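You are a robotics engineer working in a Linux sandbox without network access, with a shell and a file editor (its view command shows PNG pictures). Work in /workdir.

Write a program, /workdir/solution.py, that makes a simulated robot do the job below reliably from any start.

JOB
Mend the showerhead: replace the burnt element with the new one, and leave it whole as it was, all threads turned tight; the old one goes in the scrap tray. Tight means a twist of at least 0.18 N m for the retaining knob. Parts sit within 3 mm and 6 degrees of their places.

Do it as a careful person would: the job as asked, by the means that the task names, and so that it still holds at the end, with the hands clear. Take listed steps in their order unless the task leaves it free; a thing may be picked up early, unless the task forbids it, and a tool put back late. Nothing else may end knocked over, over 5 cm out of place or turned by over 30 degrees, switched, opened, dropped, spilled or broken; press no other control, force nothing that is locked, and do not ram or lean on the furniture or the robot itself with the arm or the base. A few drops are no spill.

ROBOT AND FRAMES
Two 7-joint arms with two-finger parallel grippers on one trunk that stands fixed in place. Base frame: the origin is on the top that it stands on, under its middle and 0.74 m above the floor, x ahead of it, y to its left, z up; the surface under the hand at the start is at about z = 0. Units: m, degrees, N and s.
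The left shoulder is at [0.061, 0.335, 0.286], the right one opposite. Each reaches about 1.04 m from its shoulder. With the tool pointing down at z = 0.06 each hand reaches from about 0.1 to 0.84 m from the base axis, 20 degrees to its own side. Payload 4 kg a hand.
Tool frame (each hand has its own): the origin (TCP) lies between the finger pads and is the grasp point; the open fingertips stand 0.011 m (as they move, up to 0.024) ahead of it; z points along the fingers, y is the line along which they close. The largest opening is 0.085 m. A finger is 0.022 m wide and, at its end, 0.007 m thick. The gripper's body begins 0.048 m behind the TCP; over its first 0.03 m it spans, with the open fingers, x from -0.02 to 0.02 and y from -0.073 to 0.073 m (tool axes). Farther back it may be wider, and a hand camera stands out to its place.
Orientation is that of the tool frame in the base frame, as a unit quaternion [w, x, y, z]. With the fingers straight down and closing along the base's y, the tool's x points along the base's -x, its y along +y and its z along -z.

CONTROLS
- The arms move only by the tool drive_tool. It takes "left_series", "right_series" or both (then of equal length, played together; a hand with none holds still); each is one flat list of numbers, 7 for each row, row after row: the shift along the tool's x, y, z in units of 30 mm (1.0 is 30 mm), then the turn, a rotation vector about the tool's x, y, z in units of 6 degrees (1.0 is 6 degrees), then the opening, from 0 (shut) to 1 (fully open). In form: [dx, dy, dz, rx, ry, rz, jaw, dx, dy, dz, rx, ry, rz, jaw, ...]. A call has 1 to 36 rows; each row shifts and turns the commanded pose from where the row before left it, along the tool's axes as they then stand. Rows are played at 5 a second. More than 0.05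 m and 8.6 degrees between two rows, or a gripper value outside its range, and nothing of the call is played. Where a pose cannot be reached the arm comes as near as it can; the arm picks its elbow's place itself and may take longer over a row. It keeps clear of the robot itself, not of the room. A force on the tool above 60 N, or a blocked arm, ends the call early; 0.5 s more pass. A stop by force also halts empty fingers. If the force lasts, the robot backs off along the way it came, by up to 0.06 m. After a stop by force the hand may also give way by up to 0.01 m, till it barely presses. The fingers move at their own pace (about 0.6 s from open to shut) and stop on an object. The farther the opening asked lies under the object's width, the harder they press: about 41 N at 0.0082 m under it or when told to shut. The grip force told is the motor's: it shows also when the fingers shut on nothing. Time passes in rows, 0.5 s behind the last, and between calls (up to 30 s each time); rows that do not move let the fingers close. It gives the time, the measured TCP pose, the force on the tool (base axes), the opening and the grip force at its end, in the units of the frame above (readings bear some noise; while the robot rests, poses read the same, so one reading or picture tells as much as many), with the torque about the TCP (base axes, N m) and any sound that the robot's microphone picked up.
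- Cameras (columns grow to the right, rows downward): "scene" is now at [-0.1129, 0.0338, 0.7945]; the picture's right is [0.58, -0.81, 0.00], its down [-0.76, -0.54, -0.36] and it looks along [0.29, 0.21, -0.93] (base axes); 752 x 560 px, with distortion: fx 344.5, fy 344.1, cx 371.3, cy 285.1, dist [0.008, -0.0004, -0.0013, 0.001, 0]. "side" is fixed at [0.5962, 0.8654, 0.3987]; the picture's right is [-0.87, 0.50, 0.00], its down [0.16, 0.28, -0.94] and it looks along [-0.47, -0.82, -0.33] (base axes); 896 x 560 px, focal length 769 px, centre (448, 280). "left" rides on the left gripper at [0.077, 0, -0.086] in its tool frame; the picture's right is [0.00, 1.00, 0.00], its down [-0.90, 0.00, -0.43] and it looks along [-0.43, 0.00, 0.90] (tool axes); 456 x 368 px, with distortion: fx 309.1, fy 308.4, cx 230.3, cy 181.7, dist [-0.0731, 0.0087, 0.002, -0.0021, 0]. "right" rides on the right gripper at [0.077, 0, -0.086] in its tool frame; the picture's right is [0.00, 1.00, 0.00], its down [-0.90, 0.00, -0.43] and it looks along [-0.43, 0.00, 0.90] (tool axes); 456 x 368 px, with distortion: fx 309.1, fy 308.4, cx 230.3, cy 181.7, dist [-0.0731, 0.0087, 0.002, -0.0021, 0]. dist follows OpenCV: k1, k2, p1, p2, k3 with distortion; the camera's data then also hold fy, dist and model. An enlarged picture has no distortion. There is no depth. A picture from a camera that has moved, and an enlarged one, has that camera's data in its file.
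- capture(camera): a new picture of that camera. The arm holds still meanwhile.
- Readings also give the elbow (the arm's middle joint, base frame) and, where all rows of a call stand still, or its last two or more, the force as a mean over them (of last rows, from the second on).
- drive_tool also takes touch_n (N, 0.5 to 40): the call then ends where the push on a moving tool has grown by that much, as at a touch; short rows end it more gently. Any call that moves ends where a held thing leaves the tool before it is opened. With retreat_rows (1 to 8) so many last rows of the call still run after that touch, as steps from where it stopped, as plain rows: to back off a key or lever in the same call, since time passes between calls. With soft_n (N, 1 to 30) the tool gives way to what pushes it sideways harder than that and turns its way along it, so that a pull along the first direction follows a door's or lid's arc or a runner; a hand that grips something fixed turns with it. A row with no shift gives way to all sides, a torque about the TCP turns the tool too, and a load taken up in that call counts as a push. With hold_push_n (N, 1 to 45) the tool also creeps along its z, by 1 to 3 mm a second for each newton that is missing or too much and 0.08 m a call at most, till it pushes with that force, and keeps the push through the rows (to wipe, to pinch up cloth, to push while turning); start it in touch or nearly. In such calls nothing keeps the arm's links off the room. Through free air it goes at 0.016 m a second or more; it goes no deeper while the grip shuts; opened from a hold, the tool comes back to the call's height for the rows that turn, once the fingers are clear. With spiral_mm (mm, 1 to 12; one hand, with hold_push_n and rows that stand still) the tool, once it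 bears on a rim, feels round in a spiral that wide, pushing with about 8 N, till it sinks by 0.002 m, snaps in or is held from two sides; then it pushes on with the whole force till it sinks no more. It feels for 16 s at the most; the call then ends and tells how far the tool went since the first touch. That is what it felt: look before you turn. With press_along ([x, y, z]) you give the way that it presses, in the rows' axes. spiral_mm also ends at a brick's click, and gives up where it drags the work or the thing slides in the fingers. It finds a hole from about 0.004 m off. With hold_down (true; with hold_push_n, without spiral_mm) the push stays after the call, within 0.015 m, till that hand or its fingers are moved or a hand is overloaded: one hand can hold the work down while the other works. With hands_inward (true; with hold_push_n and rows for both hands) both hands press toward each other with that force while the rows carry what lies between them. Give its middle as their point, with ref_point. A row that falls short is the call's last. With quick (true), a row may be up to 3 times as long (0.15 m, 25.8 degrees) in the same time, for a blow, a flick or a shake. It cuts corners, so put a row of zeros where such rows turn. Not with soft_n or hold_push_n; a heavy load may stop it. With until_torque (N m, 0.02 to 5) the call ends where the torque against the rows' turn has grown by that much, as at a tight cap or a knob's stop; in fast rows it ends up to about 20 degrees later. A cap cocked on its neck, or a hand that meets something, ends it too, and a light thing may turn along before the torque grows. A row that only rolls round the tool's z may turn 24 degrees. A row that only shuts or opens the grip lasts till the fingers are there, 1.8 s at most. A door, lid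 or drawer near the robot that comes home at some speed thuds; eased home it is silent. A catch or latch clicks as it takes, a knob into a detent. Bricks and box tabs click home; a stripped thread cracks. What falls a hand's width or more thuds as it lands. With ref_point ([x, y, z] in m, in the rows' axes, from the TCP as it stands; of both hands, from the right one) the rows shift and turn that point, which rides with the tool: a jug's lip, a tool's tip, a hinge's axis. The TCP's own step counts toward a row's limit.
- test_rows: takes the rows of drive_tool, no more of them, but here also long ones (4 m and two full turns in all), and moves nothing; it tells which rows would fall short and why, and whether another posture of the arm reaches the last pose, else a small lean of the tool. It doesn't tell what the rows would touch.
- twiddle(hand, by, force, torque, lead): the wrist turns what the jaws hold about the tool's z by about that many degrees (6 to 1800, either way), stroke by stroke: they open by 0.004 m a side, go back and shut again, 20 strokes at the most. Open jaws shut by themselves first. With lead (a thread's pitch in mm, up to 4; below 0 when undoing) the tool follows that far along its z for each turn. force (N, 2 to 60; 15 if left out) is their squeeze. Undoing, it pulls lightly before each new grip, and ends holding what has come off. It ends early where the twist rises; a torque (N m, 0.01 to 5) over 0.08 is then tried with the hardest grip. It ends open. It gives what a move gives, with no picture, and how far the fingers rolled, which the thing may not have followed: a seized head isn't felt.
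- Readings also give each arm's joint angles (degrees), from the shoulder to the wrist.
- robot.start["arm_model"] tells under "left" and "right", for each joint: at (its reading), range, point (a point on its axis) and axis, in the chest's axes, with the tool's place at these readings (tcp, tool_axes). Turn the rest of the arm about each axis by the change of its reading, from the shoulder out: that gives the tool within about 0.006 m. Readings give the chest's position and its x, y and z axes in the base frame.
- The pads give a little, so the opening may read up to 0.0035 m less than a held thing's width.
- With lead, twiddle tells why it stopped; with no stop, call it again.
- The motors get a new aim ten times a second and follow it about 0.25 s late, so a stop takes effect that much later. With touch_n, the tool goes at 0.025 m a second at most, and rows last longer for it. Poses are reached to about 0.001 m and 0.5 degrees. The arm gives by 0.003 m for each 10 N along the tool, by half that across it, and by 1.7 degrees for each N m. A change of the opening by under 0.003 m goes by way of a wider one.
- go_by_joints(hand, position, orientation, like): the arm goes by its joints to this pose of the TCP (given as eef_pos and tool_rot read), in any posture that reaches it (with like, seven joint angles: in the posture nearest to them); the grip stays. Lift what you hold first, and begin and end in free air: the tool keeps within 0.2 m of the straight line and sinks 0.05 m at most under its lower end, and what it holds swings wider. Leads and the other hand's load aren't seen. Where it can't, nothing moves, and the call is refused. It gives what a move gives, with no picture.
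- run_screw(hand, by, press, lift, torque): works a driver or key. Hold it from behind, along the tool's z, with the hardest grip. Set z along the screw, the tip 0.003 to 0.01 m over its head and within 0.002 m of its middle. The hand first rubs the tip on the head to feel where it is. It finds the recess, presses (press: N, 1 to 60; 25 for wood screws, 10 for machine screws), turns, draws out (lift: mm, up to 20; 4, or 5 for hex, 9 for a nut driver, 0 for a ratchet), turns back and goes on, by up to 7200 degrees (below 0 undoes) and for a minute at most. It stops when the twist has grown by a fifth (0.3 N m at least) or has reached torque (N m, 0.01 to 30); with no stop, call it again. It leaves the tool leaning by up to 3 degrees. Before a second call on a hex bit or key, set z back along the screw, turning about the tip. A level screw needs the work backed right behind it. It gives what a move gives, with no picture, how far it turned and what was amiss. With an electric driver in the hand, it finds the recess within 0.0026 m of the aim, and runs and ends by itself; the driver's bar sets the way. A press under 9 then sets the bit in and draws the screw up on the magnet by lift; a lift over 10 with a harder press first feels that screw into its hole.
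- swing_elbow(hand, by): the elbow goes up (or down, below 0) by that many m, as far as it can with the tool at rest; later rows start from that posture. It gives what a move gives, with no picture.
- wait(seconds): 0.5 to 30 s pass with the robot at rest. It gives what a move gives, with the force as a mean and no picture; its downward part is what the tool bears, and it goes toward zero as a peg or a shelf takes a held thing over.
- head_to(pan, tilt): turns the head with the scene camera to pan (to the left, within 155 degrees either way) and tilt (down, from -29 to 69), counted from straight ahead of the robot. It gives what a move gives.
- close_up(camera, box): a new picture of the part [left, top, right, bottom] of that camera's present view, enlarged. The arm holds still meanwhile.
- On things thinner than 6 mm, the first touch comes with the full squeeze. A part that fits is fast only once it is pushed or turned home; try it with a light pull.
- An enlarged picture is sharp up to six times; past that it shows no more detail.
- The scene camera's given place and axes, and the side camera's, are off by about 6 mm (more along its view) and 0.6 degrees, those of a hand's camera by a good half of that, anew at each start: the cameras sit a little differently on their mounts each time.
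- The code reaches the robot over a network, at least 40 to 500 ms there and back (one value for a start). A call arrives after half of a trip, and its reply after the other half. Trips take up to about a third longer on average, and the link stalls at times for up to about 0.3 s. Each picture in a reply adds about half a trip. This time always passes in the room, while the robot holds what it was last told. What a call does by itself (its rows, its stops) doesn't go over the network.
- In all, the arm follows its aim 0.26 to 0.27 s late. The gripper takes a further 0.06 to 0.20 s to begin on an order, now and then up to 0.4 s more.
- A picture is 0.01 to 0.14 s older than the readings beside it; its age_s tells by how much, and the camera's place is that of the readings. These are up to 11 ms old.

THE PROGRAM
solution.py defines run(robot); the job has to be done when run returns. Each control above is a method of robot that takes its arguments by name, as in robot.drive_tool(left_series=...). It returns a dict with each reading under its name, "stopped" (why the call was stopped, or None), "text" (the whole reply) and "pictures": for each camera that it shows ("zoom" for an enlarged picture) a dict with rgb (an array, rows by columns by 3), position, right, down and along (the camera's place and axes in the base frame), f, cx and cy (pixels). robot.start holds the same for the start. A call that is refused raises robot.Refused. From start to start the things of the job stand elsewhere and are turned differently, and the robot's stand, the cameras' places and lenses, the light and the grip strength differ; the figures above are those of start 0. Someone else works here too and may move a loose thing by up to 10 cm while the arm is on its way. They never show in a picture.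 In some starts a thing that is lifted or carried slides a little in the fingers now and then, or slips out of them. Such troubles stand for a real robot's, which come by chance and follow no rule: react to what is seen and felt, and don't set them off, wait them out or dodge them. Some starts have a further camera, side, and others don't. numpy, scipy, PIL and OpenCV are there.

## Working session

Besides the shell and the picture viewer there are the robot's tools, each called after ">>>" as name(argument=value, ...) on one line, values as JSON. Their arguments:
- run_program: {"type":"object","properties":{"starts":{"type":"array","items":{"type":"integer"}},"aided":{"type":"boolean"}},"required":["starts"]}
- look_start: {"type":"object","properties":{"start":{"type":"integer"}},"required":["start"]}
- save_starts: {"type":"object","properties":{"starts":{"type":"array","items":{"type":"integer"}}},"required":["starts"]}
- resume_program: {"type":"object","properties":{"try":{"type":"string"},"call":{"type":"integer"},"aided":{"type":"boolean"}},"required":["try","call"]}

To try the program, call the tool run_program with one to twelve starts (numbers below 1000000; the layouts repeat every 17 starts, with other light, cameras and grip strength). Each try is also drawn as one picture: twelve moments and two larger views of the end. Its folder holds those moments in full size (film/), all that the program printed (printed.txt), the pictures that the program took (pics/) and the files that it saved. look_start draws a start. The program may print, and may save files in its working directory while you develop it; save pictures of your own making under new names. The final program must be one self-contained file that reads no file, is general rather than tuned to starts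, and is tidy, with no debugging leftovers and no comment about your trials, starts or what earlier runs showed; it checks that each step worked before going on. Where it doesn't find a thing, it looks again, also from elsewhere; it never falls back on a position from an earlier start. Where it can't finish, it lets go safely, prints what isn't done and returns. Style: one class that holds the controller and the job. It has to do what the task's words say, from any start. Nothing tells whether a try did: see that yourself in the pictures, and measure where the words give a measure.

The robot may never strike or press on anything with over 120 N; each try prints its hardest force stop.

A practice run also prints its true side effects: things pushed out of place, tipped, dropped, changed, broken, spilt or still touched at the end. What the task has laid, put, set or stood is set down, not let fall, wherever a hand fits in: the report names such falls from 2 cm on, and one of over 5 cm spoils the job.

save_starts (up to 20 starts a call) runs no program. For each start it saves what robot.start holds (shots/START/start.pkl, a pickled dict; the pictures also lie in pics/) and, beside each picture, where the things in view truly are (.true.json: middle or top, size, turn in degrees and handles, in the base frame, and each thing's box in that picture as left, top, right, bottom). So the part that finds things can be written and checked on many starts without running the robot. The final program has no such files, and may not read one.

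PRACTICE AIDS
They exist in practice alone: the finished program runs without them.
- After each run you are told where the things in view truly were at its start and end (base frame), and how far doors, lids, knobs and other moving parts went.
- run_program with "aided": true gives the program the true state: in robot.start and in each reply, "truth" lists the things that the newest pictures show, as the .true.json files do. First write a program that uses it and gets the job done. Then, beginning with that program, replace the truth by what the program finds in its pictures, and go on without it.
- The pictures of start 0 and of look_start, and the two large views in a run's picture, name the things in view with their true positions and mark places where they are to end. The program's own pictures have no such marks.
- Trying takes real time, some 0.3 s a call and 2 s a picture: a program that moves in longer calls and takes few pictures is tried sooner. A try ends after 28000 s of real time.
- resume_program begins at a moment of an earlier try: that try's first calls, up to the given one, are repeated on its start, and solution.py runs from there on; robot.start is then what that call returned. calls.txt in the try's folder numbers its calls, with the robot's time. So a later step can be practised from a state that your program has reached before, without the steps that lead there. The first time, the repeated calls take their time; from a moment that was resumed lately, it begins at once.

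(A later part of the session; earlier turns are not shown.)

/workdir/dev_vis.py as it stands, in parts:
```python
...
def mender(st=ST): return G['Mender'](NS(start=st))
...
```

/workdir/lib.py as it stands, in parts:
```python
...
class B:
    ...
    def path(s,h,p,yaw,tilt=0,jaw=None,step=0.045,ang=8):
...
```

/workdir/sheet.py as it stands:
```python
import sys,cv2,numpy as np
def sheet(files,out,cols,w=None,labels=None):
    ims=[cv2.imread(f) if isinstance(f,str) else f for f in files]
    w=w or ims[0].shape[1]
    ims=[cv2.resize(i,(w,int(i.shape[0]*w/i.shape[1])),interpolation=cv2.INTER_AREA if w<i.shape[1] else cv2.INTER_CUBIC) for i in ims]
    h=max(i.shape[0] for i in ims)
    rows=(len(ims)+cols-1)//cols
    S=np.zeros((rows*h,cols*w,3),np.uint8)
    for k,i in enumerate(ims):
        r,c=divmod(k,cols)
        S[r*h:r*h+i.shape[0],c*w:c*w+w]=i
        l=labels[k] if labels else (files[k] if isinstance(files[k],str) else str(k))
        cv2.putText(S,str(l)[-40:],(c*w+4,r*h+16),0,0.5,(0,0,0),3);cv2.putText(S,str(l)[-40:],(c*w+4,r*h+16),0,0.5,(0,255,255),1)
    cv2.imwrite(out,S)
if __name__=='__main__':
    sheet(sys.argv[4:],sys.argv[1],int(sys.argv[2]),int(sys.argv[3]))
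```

```bash
cd /workdir && for s in 19 20 25; do echo == $s; awk '/STEP 11/,0' runs/017_start$s/log.txt | grep -v "see rose" | cut -c1-150; done
```

```text
== 19
223  458.2 STEP 11 screw the knob tight right
225  461.1  see knob [ 331.  -237.1    0.2] moved [ 1.2 -1.9  0.2] 0.74 72 err [-0.  -1.1  0.2]
228  467.1  grasp right knob [179.4   0. ] [ 0.6  0.  27.5] 0.0321 [-1.0, 0.1, 0.4]
235  475.7  plan right (3.07, 0.0, 36.0, 175, array([ 67., 307.]))
244  490.1  held knob [-0.   0.2 27.9] -0.0 err [-0.8 -0.   0. ]
247  498.5  lower [ 228.1 -122.2  152.4] [307.4  -0. ] -1.3 [0.4, -0.7, 1.5]
248  505.4  turn 307 67 121.4 False [1.2, 0.3, 0.7] [-0.01, 0.02, 0.03] 0.0321
251  508.5  onthread True 150.3
253  521.5  turn 307 67 122.8 False [0.6, 0.6, -2.1] [-0.02, 0.0, -0.03] 0.0321
255  534.0  turn 307 67 122.0 False [0.2, -0.3, 0.2] [-0.02, -0.02, 0.0] 0.0313
257  545.4  turn 307 67 121.2 False [0.2, 0.6, -0.6] [-0.03, -0.01, 0.0] 0.0321
259  558.3  turn 307 67 120.3 False [0.5, 0.1, -1.1] [0.01, 0.01, -0.03] 0.0321
261  570.4  turn 307 67 119.5 False [-0.1, 0.9, 0.0] [0.0, 0.01, 0.02] 0.0309
263  582.5  turn 307 67 118.7 False [-0.2, -0.2, 0.3] [0.01, 0.0, -0.04] 0.0318
264  589.8 TROUBLE the fingers missed the knob
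279  615.3  plan right (3.07, 0.0, 36.0, 175, array([ 67., 307.]))
287  629.7  see knob [ 227.9 -122.2  117.4] moved [-0.5 -0.2 -1.6] 0.82 72 err [-0.1 -0.2 -0.6]
290  634.8  grasp right knob [175.4   0. ] [ 0.4  0.  27.8] 0.032 [-0.3, -0.2, 0.6]
292  645.2  turn 307 67 116.6 False [1.0, 0.8, -0.4] [-0.05, -0.07, 0.0] 0.032
294  658.2  turn 307 70 115.7 True [-0.6, -1.0, 0.0] [0.04, 0.07, -0.02] 0.0316
296  662.8  twist 124.4 0.17
299  666.2  twist 121.4 0.14
300  667.3  twist 118.4 0.15
303  670.8  twist 115.4 0.17
306  674.3  twist 112.4 0.13
309  677.8  twist 109.4 0.24
310  678.9  twist 106.4 0.18
311  680.0  twist 103.4 0.14
314  683.5  twist 100.4 0.05
317  686.9  twist 97.4 0.13
320  690.4  twist 94.4 0.25
323  693.9  twist 91.4 0.16
326  697.4  twist 88.4 0.18
329  700.8  twist 85.4 0.05
332  704.3  twist 82.4 0.25
335  707.7  twist 79.4 0.23
337  715.6  turn 307 305 116.0 True [1.9, -0.9, 1.0] [0.01, -0.01, -0.33] 0.0317
340  719.1  twist 302.1 0.11
343  722.5  twist 299.1 0.12
346  726.0  twist 296.1 0.25
349  729.5  twist 293.1 0.13
352  732.9  twist 290.1 0.39
353  734.2  letgo knob [ 226.9 -121.3  116.3]
363  750.3  see knob [ 227.6 -121.7  116.7] moved [-0.   0.1  0.7] 0.82 72 err [ 0.6 -0.7  0.7]
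366  757.7 END 12
== 20
227  474.8 STEP 11 screw the knob tight right
229  478.0  see knob [356.    4.4  -2.5] moved [ 0.2 -0.7 -2.5] 0.73 72 err [-0.  -0.6 -2.5]
232  483.8  grasp right knob [208.6   0. ] [-0.5 -0.  27.6] 0.0316 [-0.1, -0.4, 0.2]
239  492.4  plan right (3.1, 0.0, 36.0, 235, array([127., 367.]))
248  505.8  held knob [ 0.8 -0.1 27.7] 0.0 err [ 0.1  0.5 -0.2]
251  514.3  lower [176.5  98.3 152.2] [367.2   0. ] 2.7 [-0.3, -0.8, 0.3]
252  521.2  turn 367 127 125.4 False [-1.5, -1.9, 2.2] [-0.03, 0.12, 0.02] 0.0316
256  525.8  onthread False 154.1
259  535.5  lower [176.5  98.3 152.2] [367.2   0. ] 1.9 [-0.5, -1.4, -0.3]
260  542.5  turn 367 127 124.6 False [1.1, -2.1, -6.3] [-0.16, 0.03, 0.0] 0.0316
263  545.7  onthread True 153.3
265  558.9  turn 367 127 122.8 False [-2.9, -0.7, 0.4] [-0.05, 0.2, -0.01] 0.0316
267  571.1  turn 367 127 122.0 False [-2.5, 1.3, -0.3] [-0.07, 0.24, 0.0] 0.0323
269  583.6  turn 367 127 121.2 False [-0.9, 1.1, -2.8] [-0.1, 0.21, -0.01] 0.0316
271  596.1  turn 367 127 120.3 False [-2.9, 0.0, -0.1] [-0.1, 0.21, 0.0] 0.0316
273  607.4  turn 367 127 119.5 False [-1.6, 0.0, 0.6] [-0.1, 0.15, 0.0] 0.032
275  618.9  turn 367 127 118.7 False [-2.5, 1.0, -0.2] [-0.1, 0.23, -0.02] 0.0315
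277  630.6  turn 367 127 117.8 False [-2.5, 0.9, 0.2] [-0.07, 0.14, -0.02] 0.0315
279  642.1  turn 367 127 117.0 False [-3.2, 0.4, 0.4] [-0.1, 0.28, 0.03] 0.032
280  648.8 TROUBLE the fingers missed the knob
295  672.3  plan right (3.1, 0.0, 36.0, 235, array([127., 367.]))
303  685.9  see knob [173.6 100.  116.4] moved [ 0.6  0.7 -2.6] 0.73 72 err [0.6 1.  0.4]
306  691.0  grasp right knob [235.2   0. ] [-0.5  0.  28. ] 0.0318 [0.4, -0.6, 0.0]
308  698.1  turn 367 333 116.3 True [-0.4, -0.8, -0.5] [-0.12, -0.05, -0.1] 0.0317
309  699.2  twist 329.9 0.14
310  700.4  twist 326.9 0.16
313  703.9  twist 323.9 0.12
316  707.5  twist 320.9 0.12
319  711.2  twist 317.9 -0.02
322  714.8  twist 314.9 0.13
325  718.4  twist 311.9 0.21
328  722.0  twist 308.9 0.32
329  723.5  letgo knob [173.1  99.5 115.9]
339  737.7  see knob [173.3 101.  116.2] moved [0.7 0.6 0.2] 0.73 72 err [0.3 1.  0.2]
342  746.5 END 12
== 25
230  483.3 STEP 11 screw the knob tight right
232  486.4  see knob [ 73.6 131.3  -0.4] moved [-1.4  0.4 -0.4] 0.77 72 err [-0.4  0.3 -0.4]
235  492.6  grasp right knob [248.1   0. ] [ 0.2 -0.  27.8] 0.0319 [0.3, -1.1, 0.8]
242  501.2  plan right (4.22, 0.1, 30.0, 289, array([133., 373.]))
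251  516.5  held knob [ 0.2  0.  27.5] -0.0 err [-0.3  0.1  0.2]
254  523.9  lower [193.2  32.8 152. ] [373.2  -0. ] -0.7 [-0.3, -0.3, 0.3]
255  530.9  turn 373 133 122.0 False [3.2, -0.8, 0.6] [0.04, -0.01, 0.02] 0.0319
258  534.1  onthread True 150.5
260  547.0  turn 373 133 122.8 False [0.9, -0.5, -1.6] [0.02, -0.03, 0.01] 0.0319
262  559.4  turn 373 133 122.0 False [2.2, -1.9, 0.8] [0.07, -0.05, 0.05] 0.0313
264  570.9  turn 373 133 121.2 False [2.5, -3.5, 2.3] [-0.13, 0.09, 0.04] 0.0317
266  582.2  turn 373 133 120.3 False [1.5, -2.7, 0.4] [-0.07, 0.05, 0.04] 0.0321
268  594.4  turn 373 133 119.5 False [1.2, -1.6, 0.3] [0.02, -0.04, -0.02] 0.0316
270  606.0  turn 373 133 118.7 False [-1.2, 0.7, 2.0] [-0.12, 0.05, 0.0] 0.0316
272  617.3  turn 373 133 117.8 False [-0.6, -0.6, -0.4] [0.01, -0.02, -0.05] 0.0319
273  624.0 TROUBLE the fingers missed the knob
288  649.5  plan right (4.22, 0.1, 30.0, 289, array([133., 373.]))
296  664.7  see knob [192.8  33.2 117.7] moved [ 0.2  0.7 -1.3] 0.69 72 err [-0.2  1.2  0.7]
299  670.0  grasp right knob [289.2   0. ] [ 0.8  0.  28.9] 0.0319 [3.5, 2.4, 0.0]
301  679.1  turn 373 137 116.9 True [1.4, -0.5, -0.2] [0.1, -0.1, -0.06] 0.0316
302  680.3  twist 133.9 0.17
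306  687.4  twist 190.2 0.16
309  691.0  twist 187.2 0.21
310  692.2  twist 184.2 0.18
313  695.8  twist 181.2 0.17
316  699.4  twist 178.2 0.35
317  701.1  letgo knob [193.5  34.2 116.8]
327  718.3  see knob [192.5  33.5 115.6] moved [ 0.2 -0.  -0.4] 0.74 73 err [-0.5  0.5 -0.4]
330  726.9 END 12
```

```bash
cd /workdir && for s in 26 27 28; do echo == $s; awk '/STEP 11/,0' runs/017_start$s/log.txt | grep -v "see rose\|plan " | cut -c1-130; done
```

```text
== 26
223  472.0 STEP 11 screw the knob tight right
225  475.4  see knob [189.  -24.   -0.7] moved [ 0.  -0.6 -0.7] 0.75 72 err [-1.  -0.  -0.7]
228  481.1  grasp right knob [226.9   0. ] [ 0.1 -0.  26.9] 0.0323 [-0.6, -0.3, 0.5]
244  504.6  held knob [-0.6 -0.1 27.9] -0.0 err [-1.6 -0.7 -1.1]
247  512.6  lower [ 57.3 125.2 152.4] [346.3  -0. ] 1.8 [0.4, -1.0, 0.3]
248  519.6  turn 346 106 124.5 False [0.2, 0.2, 0.3] [0.0, 0.01, 0.0] 0.0318
252  524.1  onthread False 153.4
255  533.9  lower [ 57.3 125.2 152.4] [346.3  -0. ] 1.6 [0.6, -0.6, -0.7]
256  540.9  turn 346 106 124.3 False [0.2, 0.9, 0.9] [0.05, 0.02, -0.02] 0.0312
260  545.5  onthread False 153.2
263  555.3  lower [ 57.3 125.2 152.4] [346.3  -0. ] 1.7 [-0.8, 0.6, 0.2]
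264  562.2  turn 346 106 124.4 False [-2.2, 2.1, 0.0] [0.07, 0.06, 0.03] 0.0312
268  566.9  onthread False 153.3
269  568.2 TROUBLE the knob did not take on the thread
292  604.5  held knob [-0.7 -0.1 28.6] 0.0 err [-0.6 -0.4 -0.9]
295  612.8  lower [ 58.  124.5 153.1] [346.3   0. ] 0.6 [-0.1, 0.0, 0.2]
296  619.8  turn 346 106 123.3 False [0.1, 1.2, -7.3] [0.0, 0.07, 0.03] 0.0312
299  623.0  onthread True 152.9
301  635.6  turn 346 106 122.8 False [0.7, -0.8, -0.3] [-0.01, 0.01, -0.06] 0.0318
303  647.5  turn 346 106 122.0 False [-0.1, -0.1, -0.3] [0.0, 0.01, 0.01] 0.0317
305  659.0  turn 346 106 121.2 False [0.9, -1.9, 0.4] [-0.05, -0.03, -0.01] 0.0317
307  671.5  turn 346 106 120.3 False [-0.1, -0.9, -0.5] [-0.03, 0.03, -0.06] 0.0319
309  683.8  turn 346 106 119.5 False [-0.3, 0.3, -0.6] [0.02, 0.01, 0.01] 0.0317
311  696.0  turn 346 106 118.7 False [0.8, 0.6, -3.2] [-0.01, 0.02, -0.03] 0.0317
313  709.1  turn 346 106 117.8 False [0.8, -1.6, -0.2] [-0.12, 0.03, -0.02] 0.032
315  721.5  turn 346 106 117.0 False [-0.9, -1.1, 2.8] [-0.1, -0.02, 0.02] 0.0317
316  728.3 STOP time: 728.3
left_eef_pos: [0.1423, 0.1286, 0.0321]
left_tool_rot: [-0.002, 0.951, 0.019, -0.309]
left_force: [-0.4, 0.3, -0.1]
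left_mean force: [0.65, 4.45, 2.41]
left_ft_torque: [0.24, -0.04, -0.01]
left_width: 0.0248
left_gripper_force: 33.5
left_joint angles: [32.4, 43.3, -5.8, 128.9, -27.5, 40.7, -13.8]
left_elbow: [0.3051, 0.1833, 0.5915]
right_eef_pos: [0.0583, 0.1251, 0.1588]
right_tool_rot: [-0.003, 0.121, 0.993, 0.0]
right_force: [0.1, -0.3, -0.6]
right_mean force: [-0.92, -6.42, 15.69]
right_ft_torque: [0.0, 0.02, 0.0]
right_width: 0.0
right_gripper_force: 26.7
right_joint angles: [7
316  728.3 TROUBLE the right arm was stopped: stopped in row 24 (right hand): the held thing left the tool; the commanded pose is 
339  766.6  see knob [ 57.5 126.3 115. ] moved [-0.2 -0.2 -4. ] 0.82 72 err [-0.5 -0.7 -1. ]
342  772.4  grasp right knob [226.3   0. ] [-0.1 -0.  28. ] 0.0316 [0.2, 0.0, 0.2]
344  778.8  turn 346 318 115.9 True [-0.2, 0.1, -0.3] [0.02, 0.02, -0.12] 0.0315
345  780.7  twist 314.9 0.12
346  781.8  twist 311.9 0.09
349  785.4  twist 308.9 0.08
352  789.0  twist 305.9 0.21
355  792.6  twist 302.9 0.13
358  796.3  twist 299.9 0.34
359  798.9  letgo knob [ 57.7 126.2 115.6]
369  813.9  see knob [ 57.8 126.2 115.5] moved [ 0.1  0.  -0.5] 0.71 72 err [-0.2 -0.8 -0.5]
372  823.4 END 12
== 27
232  481.0 STEP 11 screw the knob tight right
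234  483.8  see knob [175.2  65.4   0.2] moved [0.5 1.3 0.2] 0.76 72 err [0.2 0.4 0.2]
237  489.9  grasp right knob [233.7   0. ] [ 0.6 -0.  27.6] 0.031 [-0.7, -0.1, -1.1]
253  512.7  held knob [ 0.6  0.3 27.1] 0.0 err [1.  1.  0.4]
256  520.8  lower [187.1 -67.8 151.6] [367.7   0. ] 3.3 [-1.0, -0.4, 1.0]
257  527.7  turn 368 128 125.9 False [0.6, -2.1, 2.8] [-0.15, 0.02, 0.02] 0.031
261  532.4  onthread False 154.1
264  542.0  lower [187.1 -67.8 151.6] [367.7   0. ] 3.7 [-0.9, -0.5, 1.0]
265  549.0  turn 368 128 126.3 False [-0.9, -3.1, 3.6] [-0.06, 0.01, -0.02] 0.031
269  553.6  onthread False 154.5
272  563.1  lower [187.1 -67.8 151.6] [367.7   0. ] 4.1 [0.5, -0.8, 0.5]
273  564.5 TROUBLE the knob did not take on the thread
296  601.1  held knob [ 0.6  0.2 27.1] 0.0 err [0.3 0.6 0.8]
299  609.3  lower [187.1 -67.1 151.6] [367.7   0. ] 3.2 [-0.4, 0.2, 0.5]
300  616.3  turn 368 128 125.9 False [-0.9, -1.9, 3.7] [-0.05, 0.02, 0.01] 0.031
304  620.9  onthread False 154.0
307  630.6  lower [187.1 -67.1 151.6] [367.7   0. ] 3.7 [0.2, -0.1, -0.4]
308  637.5  turn 368 128 126.4 False [-0.7, 0.3, -0.3] [0.0, -0.04, -0.03] 0.031
312  642.2  onthread False 154.5
315  651.8  lower [187.1 -67.1 151.6] [367.7   0. ] 3.3 [-0.5, -0.6, 0.2]
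316  658.8  turn 368 128 126.0 False [-0.2, -1.1, 0.0] [0.0, -0.02, 0.03] 0.031
320  663.4  onthread False 154.1
321  664.5 TROUBLE the knob did not take on the thread
344  701.6  held knob [ 0.5  0.3 26.5] -3.2 err [0.4 0.6 1.4]
347  709.8  lower [186. -67. 151.] [367.7  -3.2] 2.4 [-1.3, 0.4, -0.2]
348  716.8  turn 368 128 125.0 False [0.6, -0.6, -0.5] [-0.02, 0.02, 0.0] 0.031
352  721.5  onthread False 152.6
355  731.2  lower [186. -67. 151.] [367.7  -3.2] -0.8 [-1.3, 0.0, -0.3]
356  738.2  turn 368 128 121.8 False [0.6, -1.6, 0.0] [-0.04, 0.06, 0.01] 0.0315
359  741.5  onthread True 149.4
361  753.4  turn 368 128 122.8 False [2.4, -1.2, -0.4] [0.01, -0.02, 0.01] 0.0321
363  765.3  turn 368 128 122.0 False [1.9, -0.9, -0.1] [0.03, -0.05, -0.01] 0.0315
365  776.7  turn 368 128 121.2 False [2.4, -0.3, 0.4] [0.0, -0.02, 0.01] 0.0315
367  789.0  turn 368 128 120.3 False [2.6, -1.6, -0.6] [0.0, 0.01, 0.02] 0.0322
369  800.5  turn 368 128 119.5 False [1.3, -1.0, 0.9] [-0.06, -0.05, 0.01] 0.0313
371  812.3  turn 368 128 118.7 False [2.4, 0.2, -0.8] [0.08, 0.02, 0.04] 0.0313
373  823.8  turn 368 128 117.8 False [0.1, -0.1, 1.1] [0.02, -0.01, 0.03] 0.0321
375  835.4 LOST right knob 0.0 time: 835.4
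left_eef_pos: [0.2678, -0.0302, 0.0292]
left_tool_rot: [0.057, 0.933, 0.19, -0.301]
left_force: [1.8, 4.0, 1.4]
left_ft_torque: [0.14, 0.05, -0.24]
left_width: 0.0251
left_gripper_force: 38.8
left_joint angles: [35.0, 50.3, -4.2, 100.9, -34.7, 53.6, -34.2]
left_elbow: [0.3273, 0.1495, 0.
375  835.4  turn 368 128 117.0 False [-5.0, -5.6, 17.0] [-0.14, 0.13, -0.02] 0.0
376  842.8 TROUBLE the fingers missed the knob
399  881.3  see knob [186.  -65.8 115.7] moved [ 0.1 -0.1 -3.3] 0.76 72 err [ 0.   0.2 -0.3]
402  886.7  grasp right knob [247.7   0. ] [-0.5  0.  28.1] 0.0313 [-1.1, 1.1, 0.2]
404  893.1  turn 368 361 116.0 True [-0.3, -1.1, -0.1] [0.0, 0.04, -0.13] 0.0322
405  894.3  twist 357.7 0.13
408  898.0  twist 354.7 -0.09
411  901.6  twist 351.7 0.16
414  905.2  twist 348.7 0.18
417  908.9  twist 345.7 0.24
420  912.5  twist 342.7 0.06
423  916.2  twist 339.7 0.09
426  919.8  twist 336.7 0.17
429  923.4  twist 333.7 0.2
432  927.0  twist 330.7 0.2
435  930.6  twist 327.7 0.28
438  934.3  twist 324.7 0.24
441  937.9  twist 321.7 0.41
442  939.5  letgo knob [185.7 -65.2 115.7]
452  954.7  see knob [185.1 -65.1 114.8] moved [-0.2 -0.7 -1.2] 0.83 66 err [ 0.1 -0.1 -1.2]
455  963.0 END 12
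== 28
229  475.7 STEP 11 screw the knob tight left
231  478.6  see knob [  44.7 -134.2    0.4] moved [-0.4  0.4  0.4] 0.73 72 err [-0.3  1.8  0.4]
234  484.3  grasp left knob [108.1   0. ] [-0.2 -0.  27.1] 0.0316 [-0.9, -0.2, 0.6]
250  506.6  held knob [ 1.   1.2 27.3] -3.6 err [-0.7  0.8  0.6]
253  515.3  lower [ 191.7 -112.7  151.8] [210.3  -3.6] 3.6 [-0.4, 0.8, 0.8]
254  522.2  turn 210 -30 126.2 False [0.7, -0.3, -0.3] [0.03, 0.0, 0.01] 0.0316
258  526.5  onthread False 154.6
261  535.9  lower [ 191.7 -112.7  151.8] [210.3  -3.6] 3.6 [-0.1, -0.2, 1.9]
262  542.7  turn 210 -30 126.2 False [0.1, 0.8, 1.4] [0.0, 0.02, 0.04] 0.0316
266  547.1  onthread False 154.6
269  556.5  lower [ 191.7 -112.7  151.8] [210.3  -3.6] 3.1 [0.9, 0.2, 0.6]
270  563.4  turn 210 -30 125.7 False [3.0, 0.6, 1.0] [0.01, -0.06, -0.01] 0.0316
274  567.7  onthread False 154.1
275  568.8 TROUBLE the knob did not take on the thread
298  604.1  held knob [ 1.1  1.  26.8] -3.6 err [-0.6  0.9  0.2]
301  612.7  lower [ 192.3 -111.7  151.3] [210.3  -3.6] 7.0 [0.4, 1.0, 0.7]
304  615.9  lower [ 192.3 -111.7  151.3] [210.3  -3.6] 6.9 [-1.6, 1.3, 1.2]
307  619.1  lower [ 192.3 -111.7  151.3] [210.3  -3.6] 7.1 [0.7, 0.6, 0.2]
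308  620.0 TROUBLE the knob did not take on the thread
331  656.9  held knob [ 0.9  1.2 30.6] -3.6 err [-0.1  1.  -0.1]
334  665.6  lower [ 191.7 -110.1  155.1] [210.3  -3.6] 3.2 [0.3, -0.1, 0.1]
335  672.5  turn 210 -30 125.8 False [0.4, -1.7, 0.0] [-0.02, -0.03, -0.04] 0.0316
339  676.8  onthread False 157.5
342  686.2  lower [ 191.7 -110.1  155.1] [210.3  -3.6] 3.6 [0.2, -0.7, 0.8]
343  693.1  turn 210 -30 126.2 False [0.8, 0.2, -0.3] [0.01, -0.02, -0.02] 0.0316
347  697.4  onthread False 157.9
350  706.9  lower [ 191.7 -110.1  155.1] [210.3  -3.6] 1.8 [-0.9, -1.5, 1.4]
351  713.8  turn 210 -30 124.4 False [1.4, 0.9, 1.9] [0.01, -0.04, 0.03] 0.0316
355  718.1  onthread False 156.1
356  719.2 TROUBLE the knob did not take on the thread
379  754.8  held knob [ 1.3  0.8 33.7] -3.6 err [ 0.1  1.8 -0.2]
382  763.3  lower [ 190.5 -107.8  158.2] [210.3  -3.6] 5.3 [0.0, 0.9, 0.3]
385  766.8  lower [ 190.5 -107.8  158.2] [210.3  -3.6] 5.3 [0.4, 0.0, 0.2]
388  770.3  lower [ 190.5 -107.8  158.2] [210.3  -3.6] 5.1 [-0.1, 0.0, 1.0]
389  771.4 TROUBLE the knob did not take on the thread
399  790.8  held knob [ 0.9  0.2 36.5] -3.6 err [-0.8  2.4 -0.8]
401  796.0  lower [  45.6 -136.2   36.4] [108.1  -3.6] -0.7 [-0.4, 0.1, -0.3]
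402  797.4  letgo knob [  45.6 -134.8   -0.7]
405  806.3 END 11
```

```bash
cd /workdir && ls runs/017_start27 runs/017_start27/film; sed -n '370,378p' runs/017_start27/calls.txt | cut -c1-300; for s in 23 24; do echo == $s; awk '/STEP 11/,0' runs/017_start$s/log.txt | grep -v "plan " | cut -c1-130 | tail -n +7; done; grep -A22 "^316" runs/017_start26/log.txt | head -0
```

```text
runs/017_start27:
calls.txt
film
film.png
log.txt
pics
printed.txt
solution.py
state_0_0.pkl
state_10_217.pkl
state_11_232.pkl
state_1_21.pkl
state_2_96.pkl
state_3_108.pkl
state_4_120.pkl
state_5_132.pkl
state_6_157.pkl
state_7_165.pkl
state_8_187.pkl
state_9_202.pkl

runs/017_start27/film:
00_0s.png
01_30s.png
02_81s.png
03_116s.png
04_160s.png
05_212s.png
06_301s.png
07_377s.png
08_469s.png
09_594s.png
10_831s.png
11_963s.png
370 807.3 s drive_tool
371 812.3 s drive_tool
372 818.9 s drive_tool
373 823.8 s drive_tool
374 830.4 s drive_tool
375 835.4 s drive_tool
376 842.8 s drive_tool
377 844.8 s drive_tool
378 846.1 s drive_tool
== 23
267  554.5  see rose [145.7   0.4  66. ] moved [-0.1 -0.6  0. ] 0.76 119 err [-0.3 -1.6  0. ]
268  554.5  held knob [-0.6  1.6 28.7] -0.0 err [-0.5 -1.1 -0.7]
271  562.3  lower [144.1   1.1 153.2] [269.4  -0. ] 2.3 [-1.2, 0.9, 0.5]
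272  569.2  turn 269 29 125.0 False [-0.1, 0.1, 3.8] [-0.01, 0.0, -0.02] 0.0315
276  573.8  onthread False 154.7
279  583.3  lower [144.1   1.1 153.2] [269.4  -0. ] 1.7 [-0.2, 0.0, 0.1]
280  590.3  turn 269 29 124.4 False [-0.3, 0.5, 4.9] [0.04, 0.03, 0.01] 0.0315
284  594.7  onthread False 154.1
287  604.6  lower [144.1   1.1 153.2] [269.4  -0. ] -1.5 [1.1, -0.2, 0.0]
288  611.5  turn 269 29 121.2 False [-2.9, 1.4, 0.8] [-0.01, 0.01, 0.04] 0.0315
291  614.7  onthread True 150.9
293  626.5  turn 269 29 122.8 False [0.8, 1.7, 0.0] [0.01, -0.01, 0.0] 0.0315
295  638.1  turn 269 29 122.0 False [0.2, -0.3, 0.1] [-0.05, -0.03, 0.03] 0.0322
297  649.7  turn 269 29 121.2 False [0.8, -1.1, -0.7] [-0.12, -0.01, -0.02] 0.0316
299  661.4  turn 269 29 120.3 False [0.6, -0.6, 0.8] [-0.02, -0.06, 0.06] 0.0316
301  674.0  turn 269 29 119.5 False [0.1, 0.5, -0.4] [-0.09, -0.03, 0.04] 0.0321
303  686.3  turn 269 29 118.7 False [-0.5, -0.8, 0.4] [-0.12, -0.17, 0.05] 0.0316
305  698.5  turn 269 29 117.8 False [-0.5, -0.5, -0.6] [0.0, -0.01, 0.03] 0.0316
307  711.0  turn 269 29 117.0 False [-1.5, 0.9, 0.2] [0.03, 0.03, 0.09] 0.0321
309  718.8  turn 269 266 117.0 True [0.3, 0.3, -0.8] [-0.02, 0.17, -0.14] 0.0316
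312  722.3  twist 263.4 0.16
315  725.8  twist 260.4 0.14
318  729.3  twist 257.4 0.14
321  732.8  twist 254.4 0.2
324  736.2  twist 251.4 0.18
327  739.8  twist 248.4 0.32
328  741.5  letgo knob [145.4  -0.1 122.4]
337  757.8  see rose [145.6  -0.3  66. ] moved [-0.  -0.8  0. ] 0.76 109 err [-0.4 -1.3  0. ]
338  757.8  see knob [146.   -0.5 115.9] moved [ 0.4 -0.2 -0.1] 0.76 72 err [-0.  -1.5 -0.1]
341  766.0 END 12
== 24
247  526.2  see rose [128.2 -72.6  65.8] moved [-0.1  0.  -0.2] 0.78 115 err [ 0.2  0.4 -0.2]
248  526.2  held knob [-0.3  0.1 30.3] 0.0 err [ 0.1  0.3 -0.5]
251  535.8  lower [127.9 -72.6 154.8] [335.6   0. ] -1.4 [-0.1, 0.3, 0.1]
252  542.8  turn 336 96 121.2 False [-0.1, -0.1, 2.6] [-0.04, 0.02, 0.03] 0.0319
255  546.2  onthread True 152.6
257  558.9  turn 336 96 122.8 False [0.9, -0.5, -3.4] [-0.03, -0.01, 0.02] 0.0313
259  571.4  turn 336 96 122.0 False [0.8, -3.3, 3.7] [-0.02, -0.01, 0.01] 0.0321
261  584.3  turn 336 96 121.2 False [0.9, -0.1, -0.4] [0.03, 0.04, -0.03] 0.0321
263  597.4  turn 336 96 120.3 False [-0.7, 0.1, 2.7] [-0.02, 0.0, 0.03] 0.0308
265  609.0  turn 336 96 119.5 False [0.8, -2.1, -0.1] [-0.08, -0.07, -0.02] 0.0317
267  621.8  turn 336 96 118.7 False [1.6, -0.3, -0.1] [0.02, 0.01, 0.0] 0.0319
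269  634.4  turn 336 96 117.8 False [-1.6, -0.9, -0.1] [0.0, 0.0, 0.05] 0.0313
271  646.6  turn 336 97 117.0 True [-0.4, -0.6, 0.9] [-0.03, 0.01, -0.1] 0.0313
275  654.0  twist 152.6 0.13
276  655.2  twist 149.6 0.18
279  658.9  twist 146.6 0.05
280  660.1  twist 143.6 0.08
281  661.3  twist 140.6 0.12
284  665.1  twist 137.6 0.11
287  668.8  twist 134.6 0.23
290  672.6  twist 131.6 0.28
293  676.3  twist 128.6 0.26
296  680.0  twist 125.6 0.11
299  683.8  twist 122.6 0.2
302  687.5  twist 119.6 0.35
303  689.2  letgo knob [127.8 -72.1 117.3]
312  704.4  see rose [127.7 -70.5  65.8] moved [-0.5  2.1 -0.2] 0.77 107 err [-0.3  0.5 -0.2]
313  704.4  see knob [128.3 -70.8 116.7] moved [ 0.5 -0.3  0.7] 0.76 72 err [1.3 0.2 0.7]
316  713.8 END 12
```

```bash
cd /workdir && echo == 21; awk '/STEP 1 /,0' runs/017_start21/log.txt | cut -c1-140;  echo == 17; awk '/STEP 5 /,0' runs/017_start17/log.txt | cut -c1-200 | head -42
```

```text
== 21
 22   40.7 STEP 1 unscrew the knob None
 22   40.7  plan left (2.91, 0.1, 25.0, -7, array([-19., 221.]))
 22   40.7  plan right (3.01, 0.0, 25.0, 350, array([158., 398.]))
 27   61.4  see rose [ 284.3 -102.7   75.1] moved [ 3.4 -1.3  9.1] 0.78 115 err [4.3 0.3 9.1]
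 29   63.9  see rose [ 284.3 -103.3   66. ] moved [-0.1 -0.5  0. ] 0.57 108 err [ 4.3 -0.3  0. ]
 38   78.6  mount left 4 [ 0.4  4.1  1.7  9.3 10.4  0.5]
 38   78.6  mount left 4 [  2.9   6.4   0.4  33.8 -10.2  -6. ]
 40   82.9  NOSEE rose [ 285.3 -104.2   66. ] moved [ 1. -1.  0.] 0.49 96 err [ 5.3 -1.2  0. ]
 41   82.9  find knob [ 282.  -102.3  122.5] 0.79 72
 41   82.9  see rose [ 283.3 -102.4   72.9] moved [ 1.3 -0.2  6.9] 0.72 107 err [3.3 0.6 6.9]
 43   86.2  see rose [279.7 -99.1  66. ] moved [-3.6  3.3 -0. ] 0.57 95 err [-0.3  3.9 -0. ]
 43   86.2  plan left (3.13, 0.1, 30.0, 65, array([-19., 221.]))
 47   95.4  see rose [ 285.  -101.1   65.9] moved [ 5.2 -2.  -0.1] 0.66 93 err [ 5.   1.9 -0.1]
 47   95.4 TROUBLE the showerhead has been moved
 56  110.7  see rose [ 283.7 -102.1   66.1] moved [-1.3 -1.1  0.1] 0.65 107 err [3.7 0.9 0.1]
 58  113.2  see rose [ 285.3 -104.2   66. ] moved [ 1.6 -2.1  0. ] 0.51 96 err [ 5.3 -1.2  0. ]
 58  113.2  plan left (2.48, 0.1, 25.0, 53, array([ -7., 233.]))
 62  122.4  see rose [ 284.6 -101.4   65.9] moved [-0.7  2.8 -0.1] 0.63 84 err [ 4.6  1.6 -0.1]
 66  128.2  see rose [ 285.4 -103.8   66. ] moved [ 0.8 -2.4  0. ] 0.65 89 err [4.4 2.2 0. ]
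 66  128.2  see knob [ 282.6 -106.   123.5] moved [-2.8 -2.2  4.5] 0.7 71 err [1.6 0.  7.5]
 69  134.3  grasp left knob [53.1  0. ] [-0.7 -0.  28. ] 0.0317 [-2.1, 0.9, 0.4]
 70  138.3  turn 53 233 124.2 False [-4.0, -1.4, 0.8] [0.1, 0.06, -0.01] 0.0317
 73  142.0  onthread True 152.2
 75  153.8  turn -7 233 125.0 False [-2.3, -1.4, 2.0] [0.12, 0.08, -0.07] 0.0317
 78  157.6  onthread True 153.0
 80  169.2  turn -7 233 125.8 False [-2.2, -2.8, 1.8] [0.07, 0.13, -0.02] 0.032
 83  173.1  onthread True 153.8
 85  185.0  turn -7 233 126.7 False [-2.8, -1.3, 1.8] [0.07, 0.01, 0.01] 0.0316
 88  188.7  onthread True 154.7
 90  201.0  turn -7 233 127.5 False [-2.0, -2.5, 0.8] [-0.04, 0.09, -0.01] 0.0316
 93  204.7  onthread True 155.5
 95  217.2  turn -7 233 128.3 False [-3.9, 0.3, 3.0] [0.11, 0.09, -0.05] 0.0317
 98  221.0  onthread True 156.3
100  233.3  turn -7 233 129.2 False [-2.7, -0.5, 1.4] [0.0, 0.04, -0.01] 0.0314
103  237.1  onthread True 157.2
105  249.7  turn -7 233 130.0 False [-2.1, -1.7, 3.7] [0.02, 0.1, -0.02] 0.0314
108  253.4  onthread True 158.0
110  265.0  turn -7 233 130.8 False [-2.1, -1.3, 2.1] [0.02, 0.04, 0.04] 0.032
113  268.8  onthread True 158.8
113  268.8 TROUBLE the knob does not come off
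114  270.4  letgo knob [ 281.4 -106.1  124. ]
127  294.7  see rose [ 285.2 -104.2   66.1] moved [-0.2 -0.4  0.1] 0.66 111 err [4.2 1.8 0.1]
129  297.2  see rose [ 280.8 -102.    66. ] moved [-4.4  2.2 -0. ] 0.59 94 err [-0.2  4.  -0. ]
129  297.2  plan left (2.48, 0.1, 25.0, 53, array([ -7., 233.]))
133  306.3  see rose [ 286.6 -104.2   66. ] moved [ 5.8 -2.2  0. ] 0.59 99 err [5.6 1.8 0. ]
133  306.3 TROUBLE the showerhead has been moved
142  321.6  see rose [ 284.9 -104.5   66.1] moved [-1.8 -0.3  0.1] 0.63 101 err [3.9 1.5 0.1]
144  323.9  see rose [ 280.5 -101.6   66. ] moved [-4.3  2.8 -0. ] 0.6 91 err [-0.5  4.4 -0. ]
144  323.9  plan left (2.48, 0.1, 25.0, 53, array([ -7., 233.]))
148  333.0  see rose [ 286.2 -103.9   66. ] moved [ 5.7 -2.2  0. ] 0.59 100 err [5.2 2.1 0. ]
148  333.0 TROUBLE the showerhead has been moved
156  348.3 END 1
== 17
160  338.4 STEP 5 pull out the burnt element right
164  343.6  see body [126.2 191.8   0.1] moved [-1.2 -0.5  0.1] 0.88 172 err [-0.3  0.4  0.1]
166  345.4  see body [126.2 191.4   0. ] moved [-0.  -0.4  0. ] 0.92 172 err [-0.4 -0.   0. ]
166  345.4  plan right (2.42, 0.22, 36.0, 396, array([348., 444.]))
167  348.7 STOP time: 348.7
left_eef_pos: [0.3401, 0.5598, 0.3003]
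left_tool_rot: [0.001, 0.94, 0.342, -0.001]
left_force: [0.7, -0.1, 0.7]
left_ft_torque: [0.03, -0.01, -0.02]
left_width: 0.0511
left_gripper_force: 0.0
left_joint angles: [-39.2, 8.6, 0.5, 98.5, -0.2, 73.1, -0.3]
left_elbow: [0.1022, 0.3759, 0.7029]
right_eef_pos: [0.1269, 0.1928, 0.1995]
right_tool_rot: [-0.001, 0.708, 0.707, 0.001]
right_force: [0.0, 1.1, -0.6]
right_ft_torque: [-0.01, -0.03, 0.04]
right_width: 0.0628
right_gripper_force: 0.1
right_joint angles: [76.4, 35.1, -10.6, 78.5, 6.6, 67.0, 2.2]
right_elbow: [0.1197, -0.096, 0.6349]
167  348.7 TROUBLE the right arm was stopped: out of reach
172  353.6  see body [126.3 191.9   0. ] moved [0.1 0.5 0. ] 0.88 172 err [-0.3  0.5  0. ]
174  355.6  see body [126.2 191.3  -0. ] moved [-0.  -0.6 -0. ] 0.93 172 err [-0.3 -0.1 -0. ]
174  355.6  plan right (2.42, 0.22, 36.0, 396, array([348., 444.]))
175  358.7 STOP time: 358.7
left_eef_pos: [0.3401, 0.5598, 0.3003]
left_tool_rot: [0.001, 0.94, 0.342, -0.001]
left_force: [-0.2, 0.5, 1.1]
left_ft_torque: [-0.02, 0.02, -0.03]
left_width: 0.0511
left_gripper_force: 0.0
left_joint angles: [-39.2, 8.6, 0.5, 98.5, -0.2, 73.1, -0.3]
left_elbow: [0.1022, 0.3759, 0.7029]
right_eef_pos: [0.126, 0.1912, 0.1992]
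right_tool_rot: [-0.002, 0.707, 0.707, -0.001]
right_force: [0.1, -0.2, -0.5]
right_ft_torque: [-0.02, 0.03, 0.01]
right_width: 0.0628
right_gripper_force: 0.0
right_joint angles: [75.9, 34.9, -11.3, 78.9, 6.8, 66.8, 2.1]
right_elbow: [0.1229, -0.097, 0.634]
```

```bash
cd /workdir && grep -A40 "^167" runs/017_start17/log.txt | grep -v "^left_\|^right_" | head -5; grep "plan" runs/017_start17/log.txt | head -5; echo == 22; awk '/STEP 7 /,0' runs/017_start22/log.txt | cut -c1-150 | head -32; python sheet.py v/a.png 2 800 runs/017_start27/film/10_831s.png runs/017_start17/film/09*.png
```

```text
167  348.7 STOP time: 348.7
167  348.7 TROUBLE the right arm was stopped: out of reach
172  353.6  see body [126.3 191.9   0. ] moved [0.1 0.5 0. ] 0.88 172 err [-0.3  0.5  0. ]
174  355.6  see body [126.2 191.3  -0. ] moved [-0.  -0.6 -0. ] 0.93 172 err [-0.3 -0.1 -0. ]
174  355.6  plan right (2.42, 0.22, 36.0, 396, array([348., 444.]))
 22   37.0  plan right (2.26, 0.22, 25.0, 360, array([348., 444.]))
 38   67.6  plan right (2.32, 0.22, 30.0, 168, array([ 84., 192.]))
166  345.4  plan right (2.42, 0.22, 36.0, 396, array([348., 444.]))
174  355.6  plan right (2.42, 0.22, 36.0, 396, array([348., 444.]))
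182  365.9  plan right (2.43, 0.22, 36.0, 396, array([348., 444.]))
== 22
170  388.5 STEP 7 put on the new element right
175  399.1  see new element [270.5 513.6   4.8] moved [ 0.1 -0.5  2.2] 0.9 79 err [4.5 1.6 4.8]
184  414.4  mount left 4 [-1.4  3.8  1.  -0.8 -1.8 -7.1]
184  414.4  mount left 4 [-1.2  4.2  0.  -0.8 -2.6 -6.1]
185  414.4  see new element [265.9 513.4   6.6] moved [-4.6 -0.3  2.6] 0.9 80 err [-0.1  1.4  6.6]
188  422.6  grasp left new element [211.2   0. ] [ 0.1  0.  54.2] 0.0311 [0.3, 0.4, -0.2]
192  430.8  held new element [-2.2 -1.6 51.2] -0.0 err [-0.4  1.3  7. ]
194  436.4  lower [351.1 -17.5  51.2] [150.  -0.] 6.8 [0.2, -0.1, 0.9]
197  441.8  held new element [-1.8 -1.5 51.2] -0.0 err [0.1 1.8 6.3]
199  447.5  lower [411.  -17.1  51.2] [155.4  -0. ] 6.8 [-0.7, -0.2, -0.2]
202  453.2  held new element [-1.4 -1.4 50.9] -0.0 err [0.4 1.5 7. ]
204  458.7  lower [460.9  18.2  50.9] [162.2  -0. ] 7.2 [-0.9, 0.9, 0.9]
207  464.9  held new element [-1.5 -1.3 51. ] -0.0 err [0.3 1.5 6.8]
209  470.4  lower [501.2  63.4  51. ] [168.9  -0. ] 7.1 [-0.4, -0.1, 1.0]
209  470.4 TROUBLE the new element could not be set down
213  479.8  held new element [-1.8 -1.7 51.3] -0.0 err [0.4 1.9 6.7]
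215  485.4  lower [466.  -42.3  51.3] [157.6  -0. ] 6.6 [0.2, 0.0, -0.1]
218  495.8  held new element [-2.1 -1.2 51.4] 0.0 err [0.2 1.5 6.4]
220  501.6  lower [125.6 -57.4  51.4] [134.6   0. ] 6.4 [-0.4, 0.0, 0.5]
223  519.0  held new element [-2.  -0.9 51.8] -0.0 err [0.5 1.2 6.5]
225  524.4  lower [241.   53.   51.8] [143.2  -0. ] 6.3 [-1.0, -0.5, 0.3]
228  544.9  held new element [-1.6 -1.4 51.3] -0.0 err [-0.4  1.6  6.5]
230  550.5  lower [516.1  -6.8  51.3] [163.6  -0. ] 6.7 [-0.5, 0.5, 0.5]
230  550.5 TROUBLE the new element could not be set down
234  573.1  held new element [-2.7 -1.1 51.5] -0.0 err [-0.1  2.   6.5]
236  578.6  lower [380.3 -67.9  51.5] [119.  -0.] 6.4 [0.4, -0.3, 0.2]
239  597.2  held new element [-0.4 -1.3 50.9] -0.0 err [0.7 1.4 6.7]
241  602.7  lower [505.9 -86.   50.9] [202.  -0.] 7.3 [-0.1, 0.4, -0.1]
244  622.0  held new element [-1.  -1.1 51.5] -0.0 err [0.  1.5 6.3]
246  627.6  lower [455.7  73.7  51.5] [167.2  -0. ] 6.5 [-0.5, 0.1, 0.6]
249  648.8  held new element [-1.2 -1.4 51.4] 0.0 err [-0.2  1.8  6.6]
251  654.3  lower [300.3  43.2  51.4] [150.1   0. ] 6.7 [0.1, 0.3, 1.3]
```

View /workdir/v/a.png

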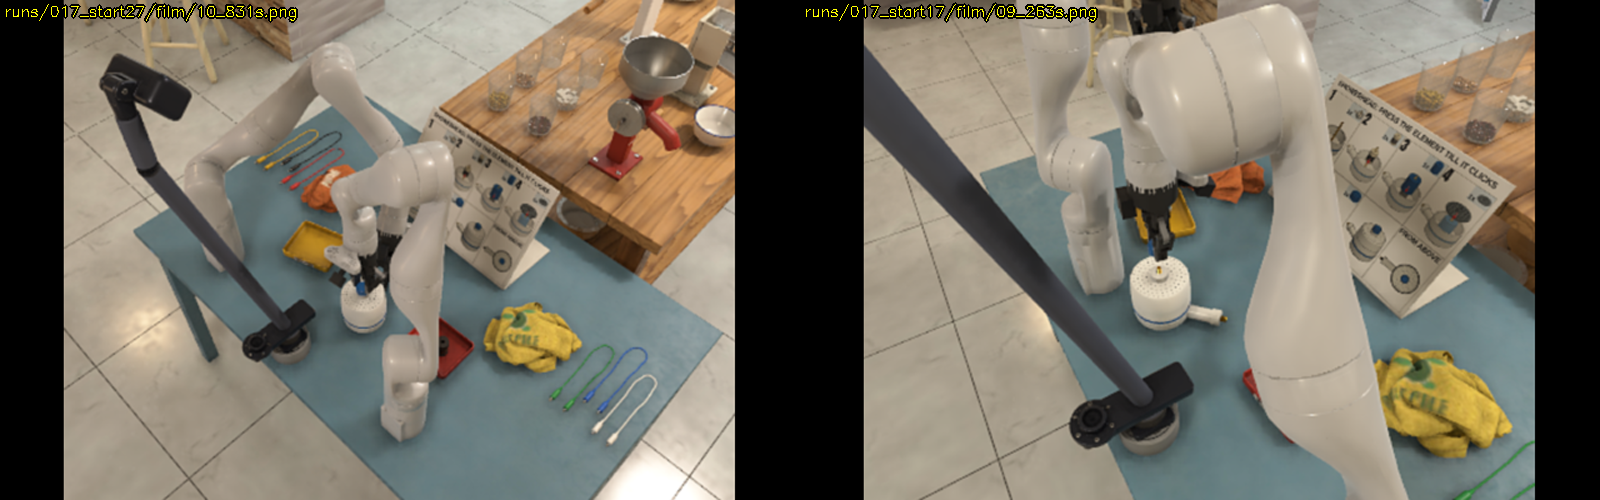

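```bash
cd /workdir && grep -h HEARD runs/017_*/log.txt | awk '{print $4,$5}' | sort | uniq -c; for s in 18 19 20 23 24 25 26 27 28; do echo -n "$s: "; awk '/STEP 11/,0' runs/017_start$s/log.txt | grep -B1 -m1 "held knob" | sed 's/.*\(err.*\)/\1/' | tr '\n' ' '; awk '/STEP 11/,0' runs/017_start$s/log.txt | grep -m1 "held knob" | cut -c1-4; done; ls runs/017_start27/pics | tail -32 | grep png | tr '\n' ' '; python sheet.py v/a.png 4 456 runs/017_start27/pics/25[23]_zoom.png runs/017_start28/pics/2{49,50}_zoom.png runs/017_start26/pics/24[34]_zoom.png runs/017_start28/pics/37[89]_zoom.png
```

```text
     10 ['heard: pop']
      9 ['heard: snap']
18: err [ 0.  -0.6 -0. ] err [-0.  -0.9  0.3] 254 
19: err [ 0.3 -0.1  0.1] err [-0.8 -0.   0. ] 244 
20: err [0.7 0.1 0.1] err [ 0.1  0.5 -0.2] 248 
23: err [-0.3 -1.6  0. ] err [-0.5 -1.1 -0.7] 268 
24: err [ 0.2  0.4 -0.2] err [ 0.1  0.3 -0.5] 248 
25: err [-0.   0.8  0.3] err [-0.3  0.1  0.2] 251 
26: err [-0.2 -0.   0.1] err [-1.6 -0.7 -1.1] 244 
27: err [0.5 0.5 0.1] err [1.  1.  0.4] 253 
28: err [-0.3  2.  -0.1] err [-0.7  0.8  0.6] 250 
324_zoom.png 326_zoom.png 331_zoom.png 335_zoom.png 336_zoom.png 375_zoom.png 377_zoom.png 381_zoom.png 386_zoom.png 387_zoom.png 435_zoom.png 437_zoom.png 442_zoom.png 446_zoom.png 499_zoom.png 500_zoom.png [ WARN:0@0.085] global loadsave.cpp:275 findDecoder imread_('runs/017_start28/pics/37[89]_zoom.png'): can't open/read file: check file path/integrity
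Traceback (most recent call last):
  File "/workdir/sheet.py", line 16, in <module>
    sheet(sys.argv[4:],sys.argv[1],int(sys.argv[2]),int(sys.argv[3]))
    ~~~~~^^^^^^^^^^^^^^^^^^^^^^^^^^^^^^^^^^^^^^^^^^^^^^^^^^^^^^^^^^^^
  File "/workdir/sheet.py", line 5, in sheet
    ims=[cv2.resize(i,(w,int(i.shape[0]*w/i.shape[1])),interpolation=cv2.INTER_AREA if w<i.shape[1] else cv2.INTER_CUBIC) for i in ims]
                             ^^^^^^^
AttributeError: 'NoneType' object has no attribute 'shape'
```

```bash
cd /workdir && for s in 26 27 28; do ls runs/017_start$s/pics | grep png | tail -24 | tr '\n' ' '; echo; done; sed -n '250,254p' runs/017_start27/calls.txt
```

```text
241_zoom.png 242_zoom.png 244_zoom.png 251_zoom.png 252_zoom.png 257_zoom.png 258_zoom.png 260_zoom.png 269_zoom.png 271_zoom.png 275_zoom.png 280_zoom.png 281_zoom.png 320_zoom.png 322_zoom.png 327_zoom.png 331_zoom.png 332_zoom.png 373_zoom.png 375_zoom.png 379_zoom.png 383_zoom.png 413_zoom.png 414_zoom.png 
267_zoom.png 268_zoom.png 270_zoom.png 279_zoom.png 281_zoom.png 285_zoom.png 289_zoom.png 290_zoom.png 324_zoom.png 326_zoom.png 331_zoom.png 335_zoom.png 336_zoom.png 375_zoom.png 377_zoom.png 381_zoom.png 386_zoom.png 387_zoom.png 435_zoom.png 437_zoom.png 442_zoom.png 446_zoom.png 499_zoom.png 500_zoom.png 
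266_zoom.png 269_zoom.png 277_zoom.png 279_zoom.png 283_zoom.png 288_zoom.png 289_zoom.png 328_zoom.png 330_zoom.png 335_zoom.png 339_zoom.png 340_zoom.png 363_zoom.png 365_zoom.png 369_zoom.png 373_zoom.png 374_zoom.png 414_zoom.png 416_zoom.png 420_zoom.png 424_zoom.png 425_zoom.png 445_left.png 446_zoom.png 
250 511.2 s drive_tool
251 512.7 s drive_tool
252 513.0 s close_up
253 513.6 s close_up
254 515.3 s drive_tool
```

```bash
cd /workdir && cat >> dev_vis.py <<'E'
def pics(run):
    calls=[int(l.split()[0]) for l in open(f'/workdir/runs/{run}/calls.txt') if 'close_up' in l or 'capture' in l]
    fs=[f for f in sorted(glob.glob(f'/workdir/runs/{run}/pics/*.png')) if not os.path.basename(f).startswith('000')]
    return dict(zip(calls,fs[len(fs)-len(calls):]))
def restore(run,step):
    import zlib
    m=mender(); m.__dict__.update(pickle.loads(zlib.decompress(open(glob.glob(f'/workdir/runs/{run}/state_{step}_*.pkl')[0],'rb').read()))); return m
E
python - <<'E'
from dev_vis import *
from sheet import sheet
fs=[]
for r,cs in(('017_start27',(252,253)),('017_start28',(249,250)),('017_start26',(243,244)),('017_start28',(378,379))):
    P=pics(r); fs+=[P[c] for c in cs]
sheet(fs,'v/a.png',4,456)
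E
```

```text
(no output)
```

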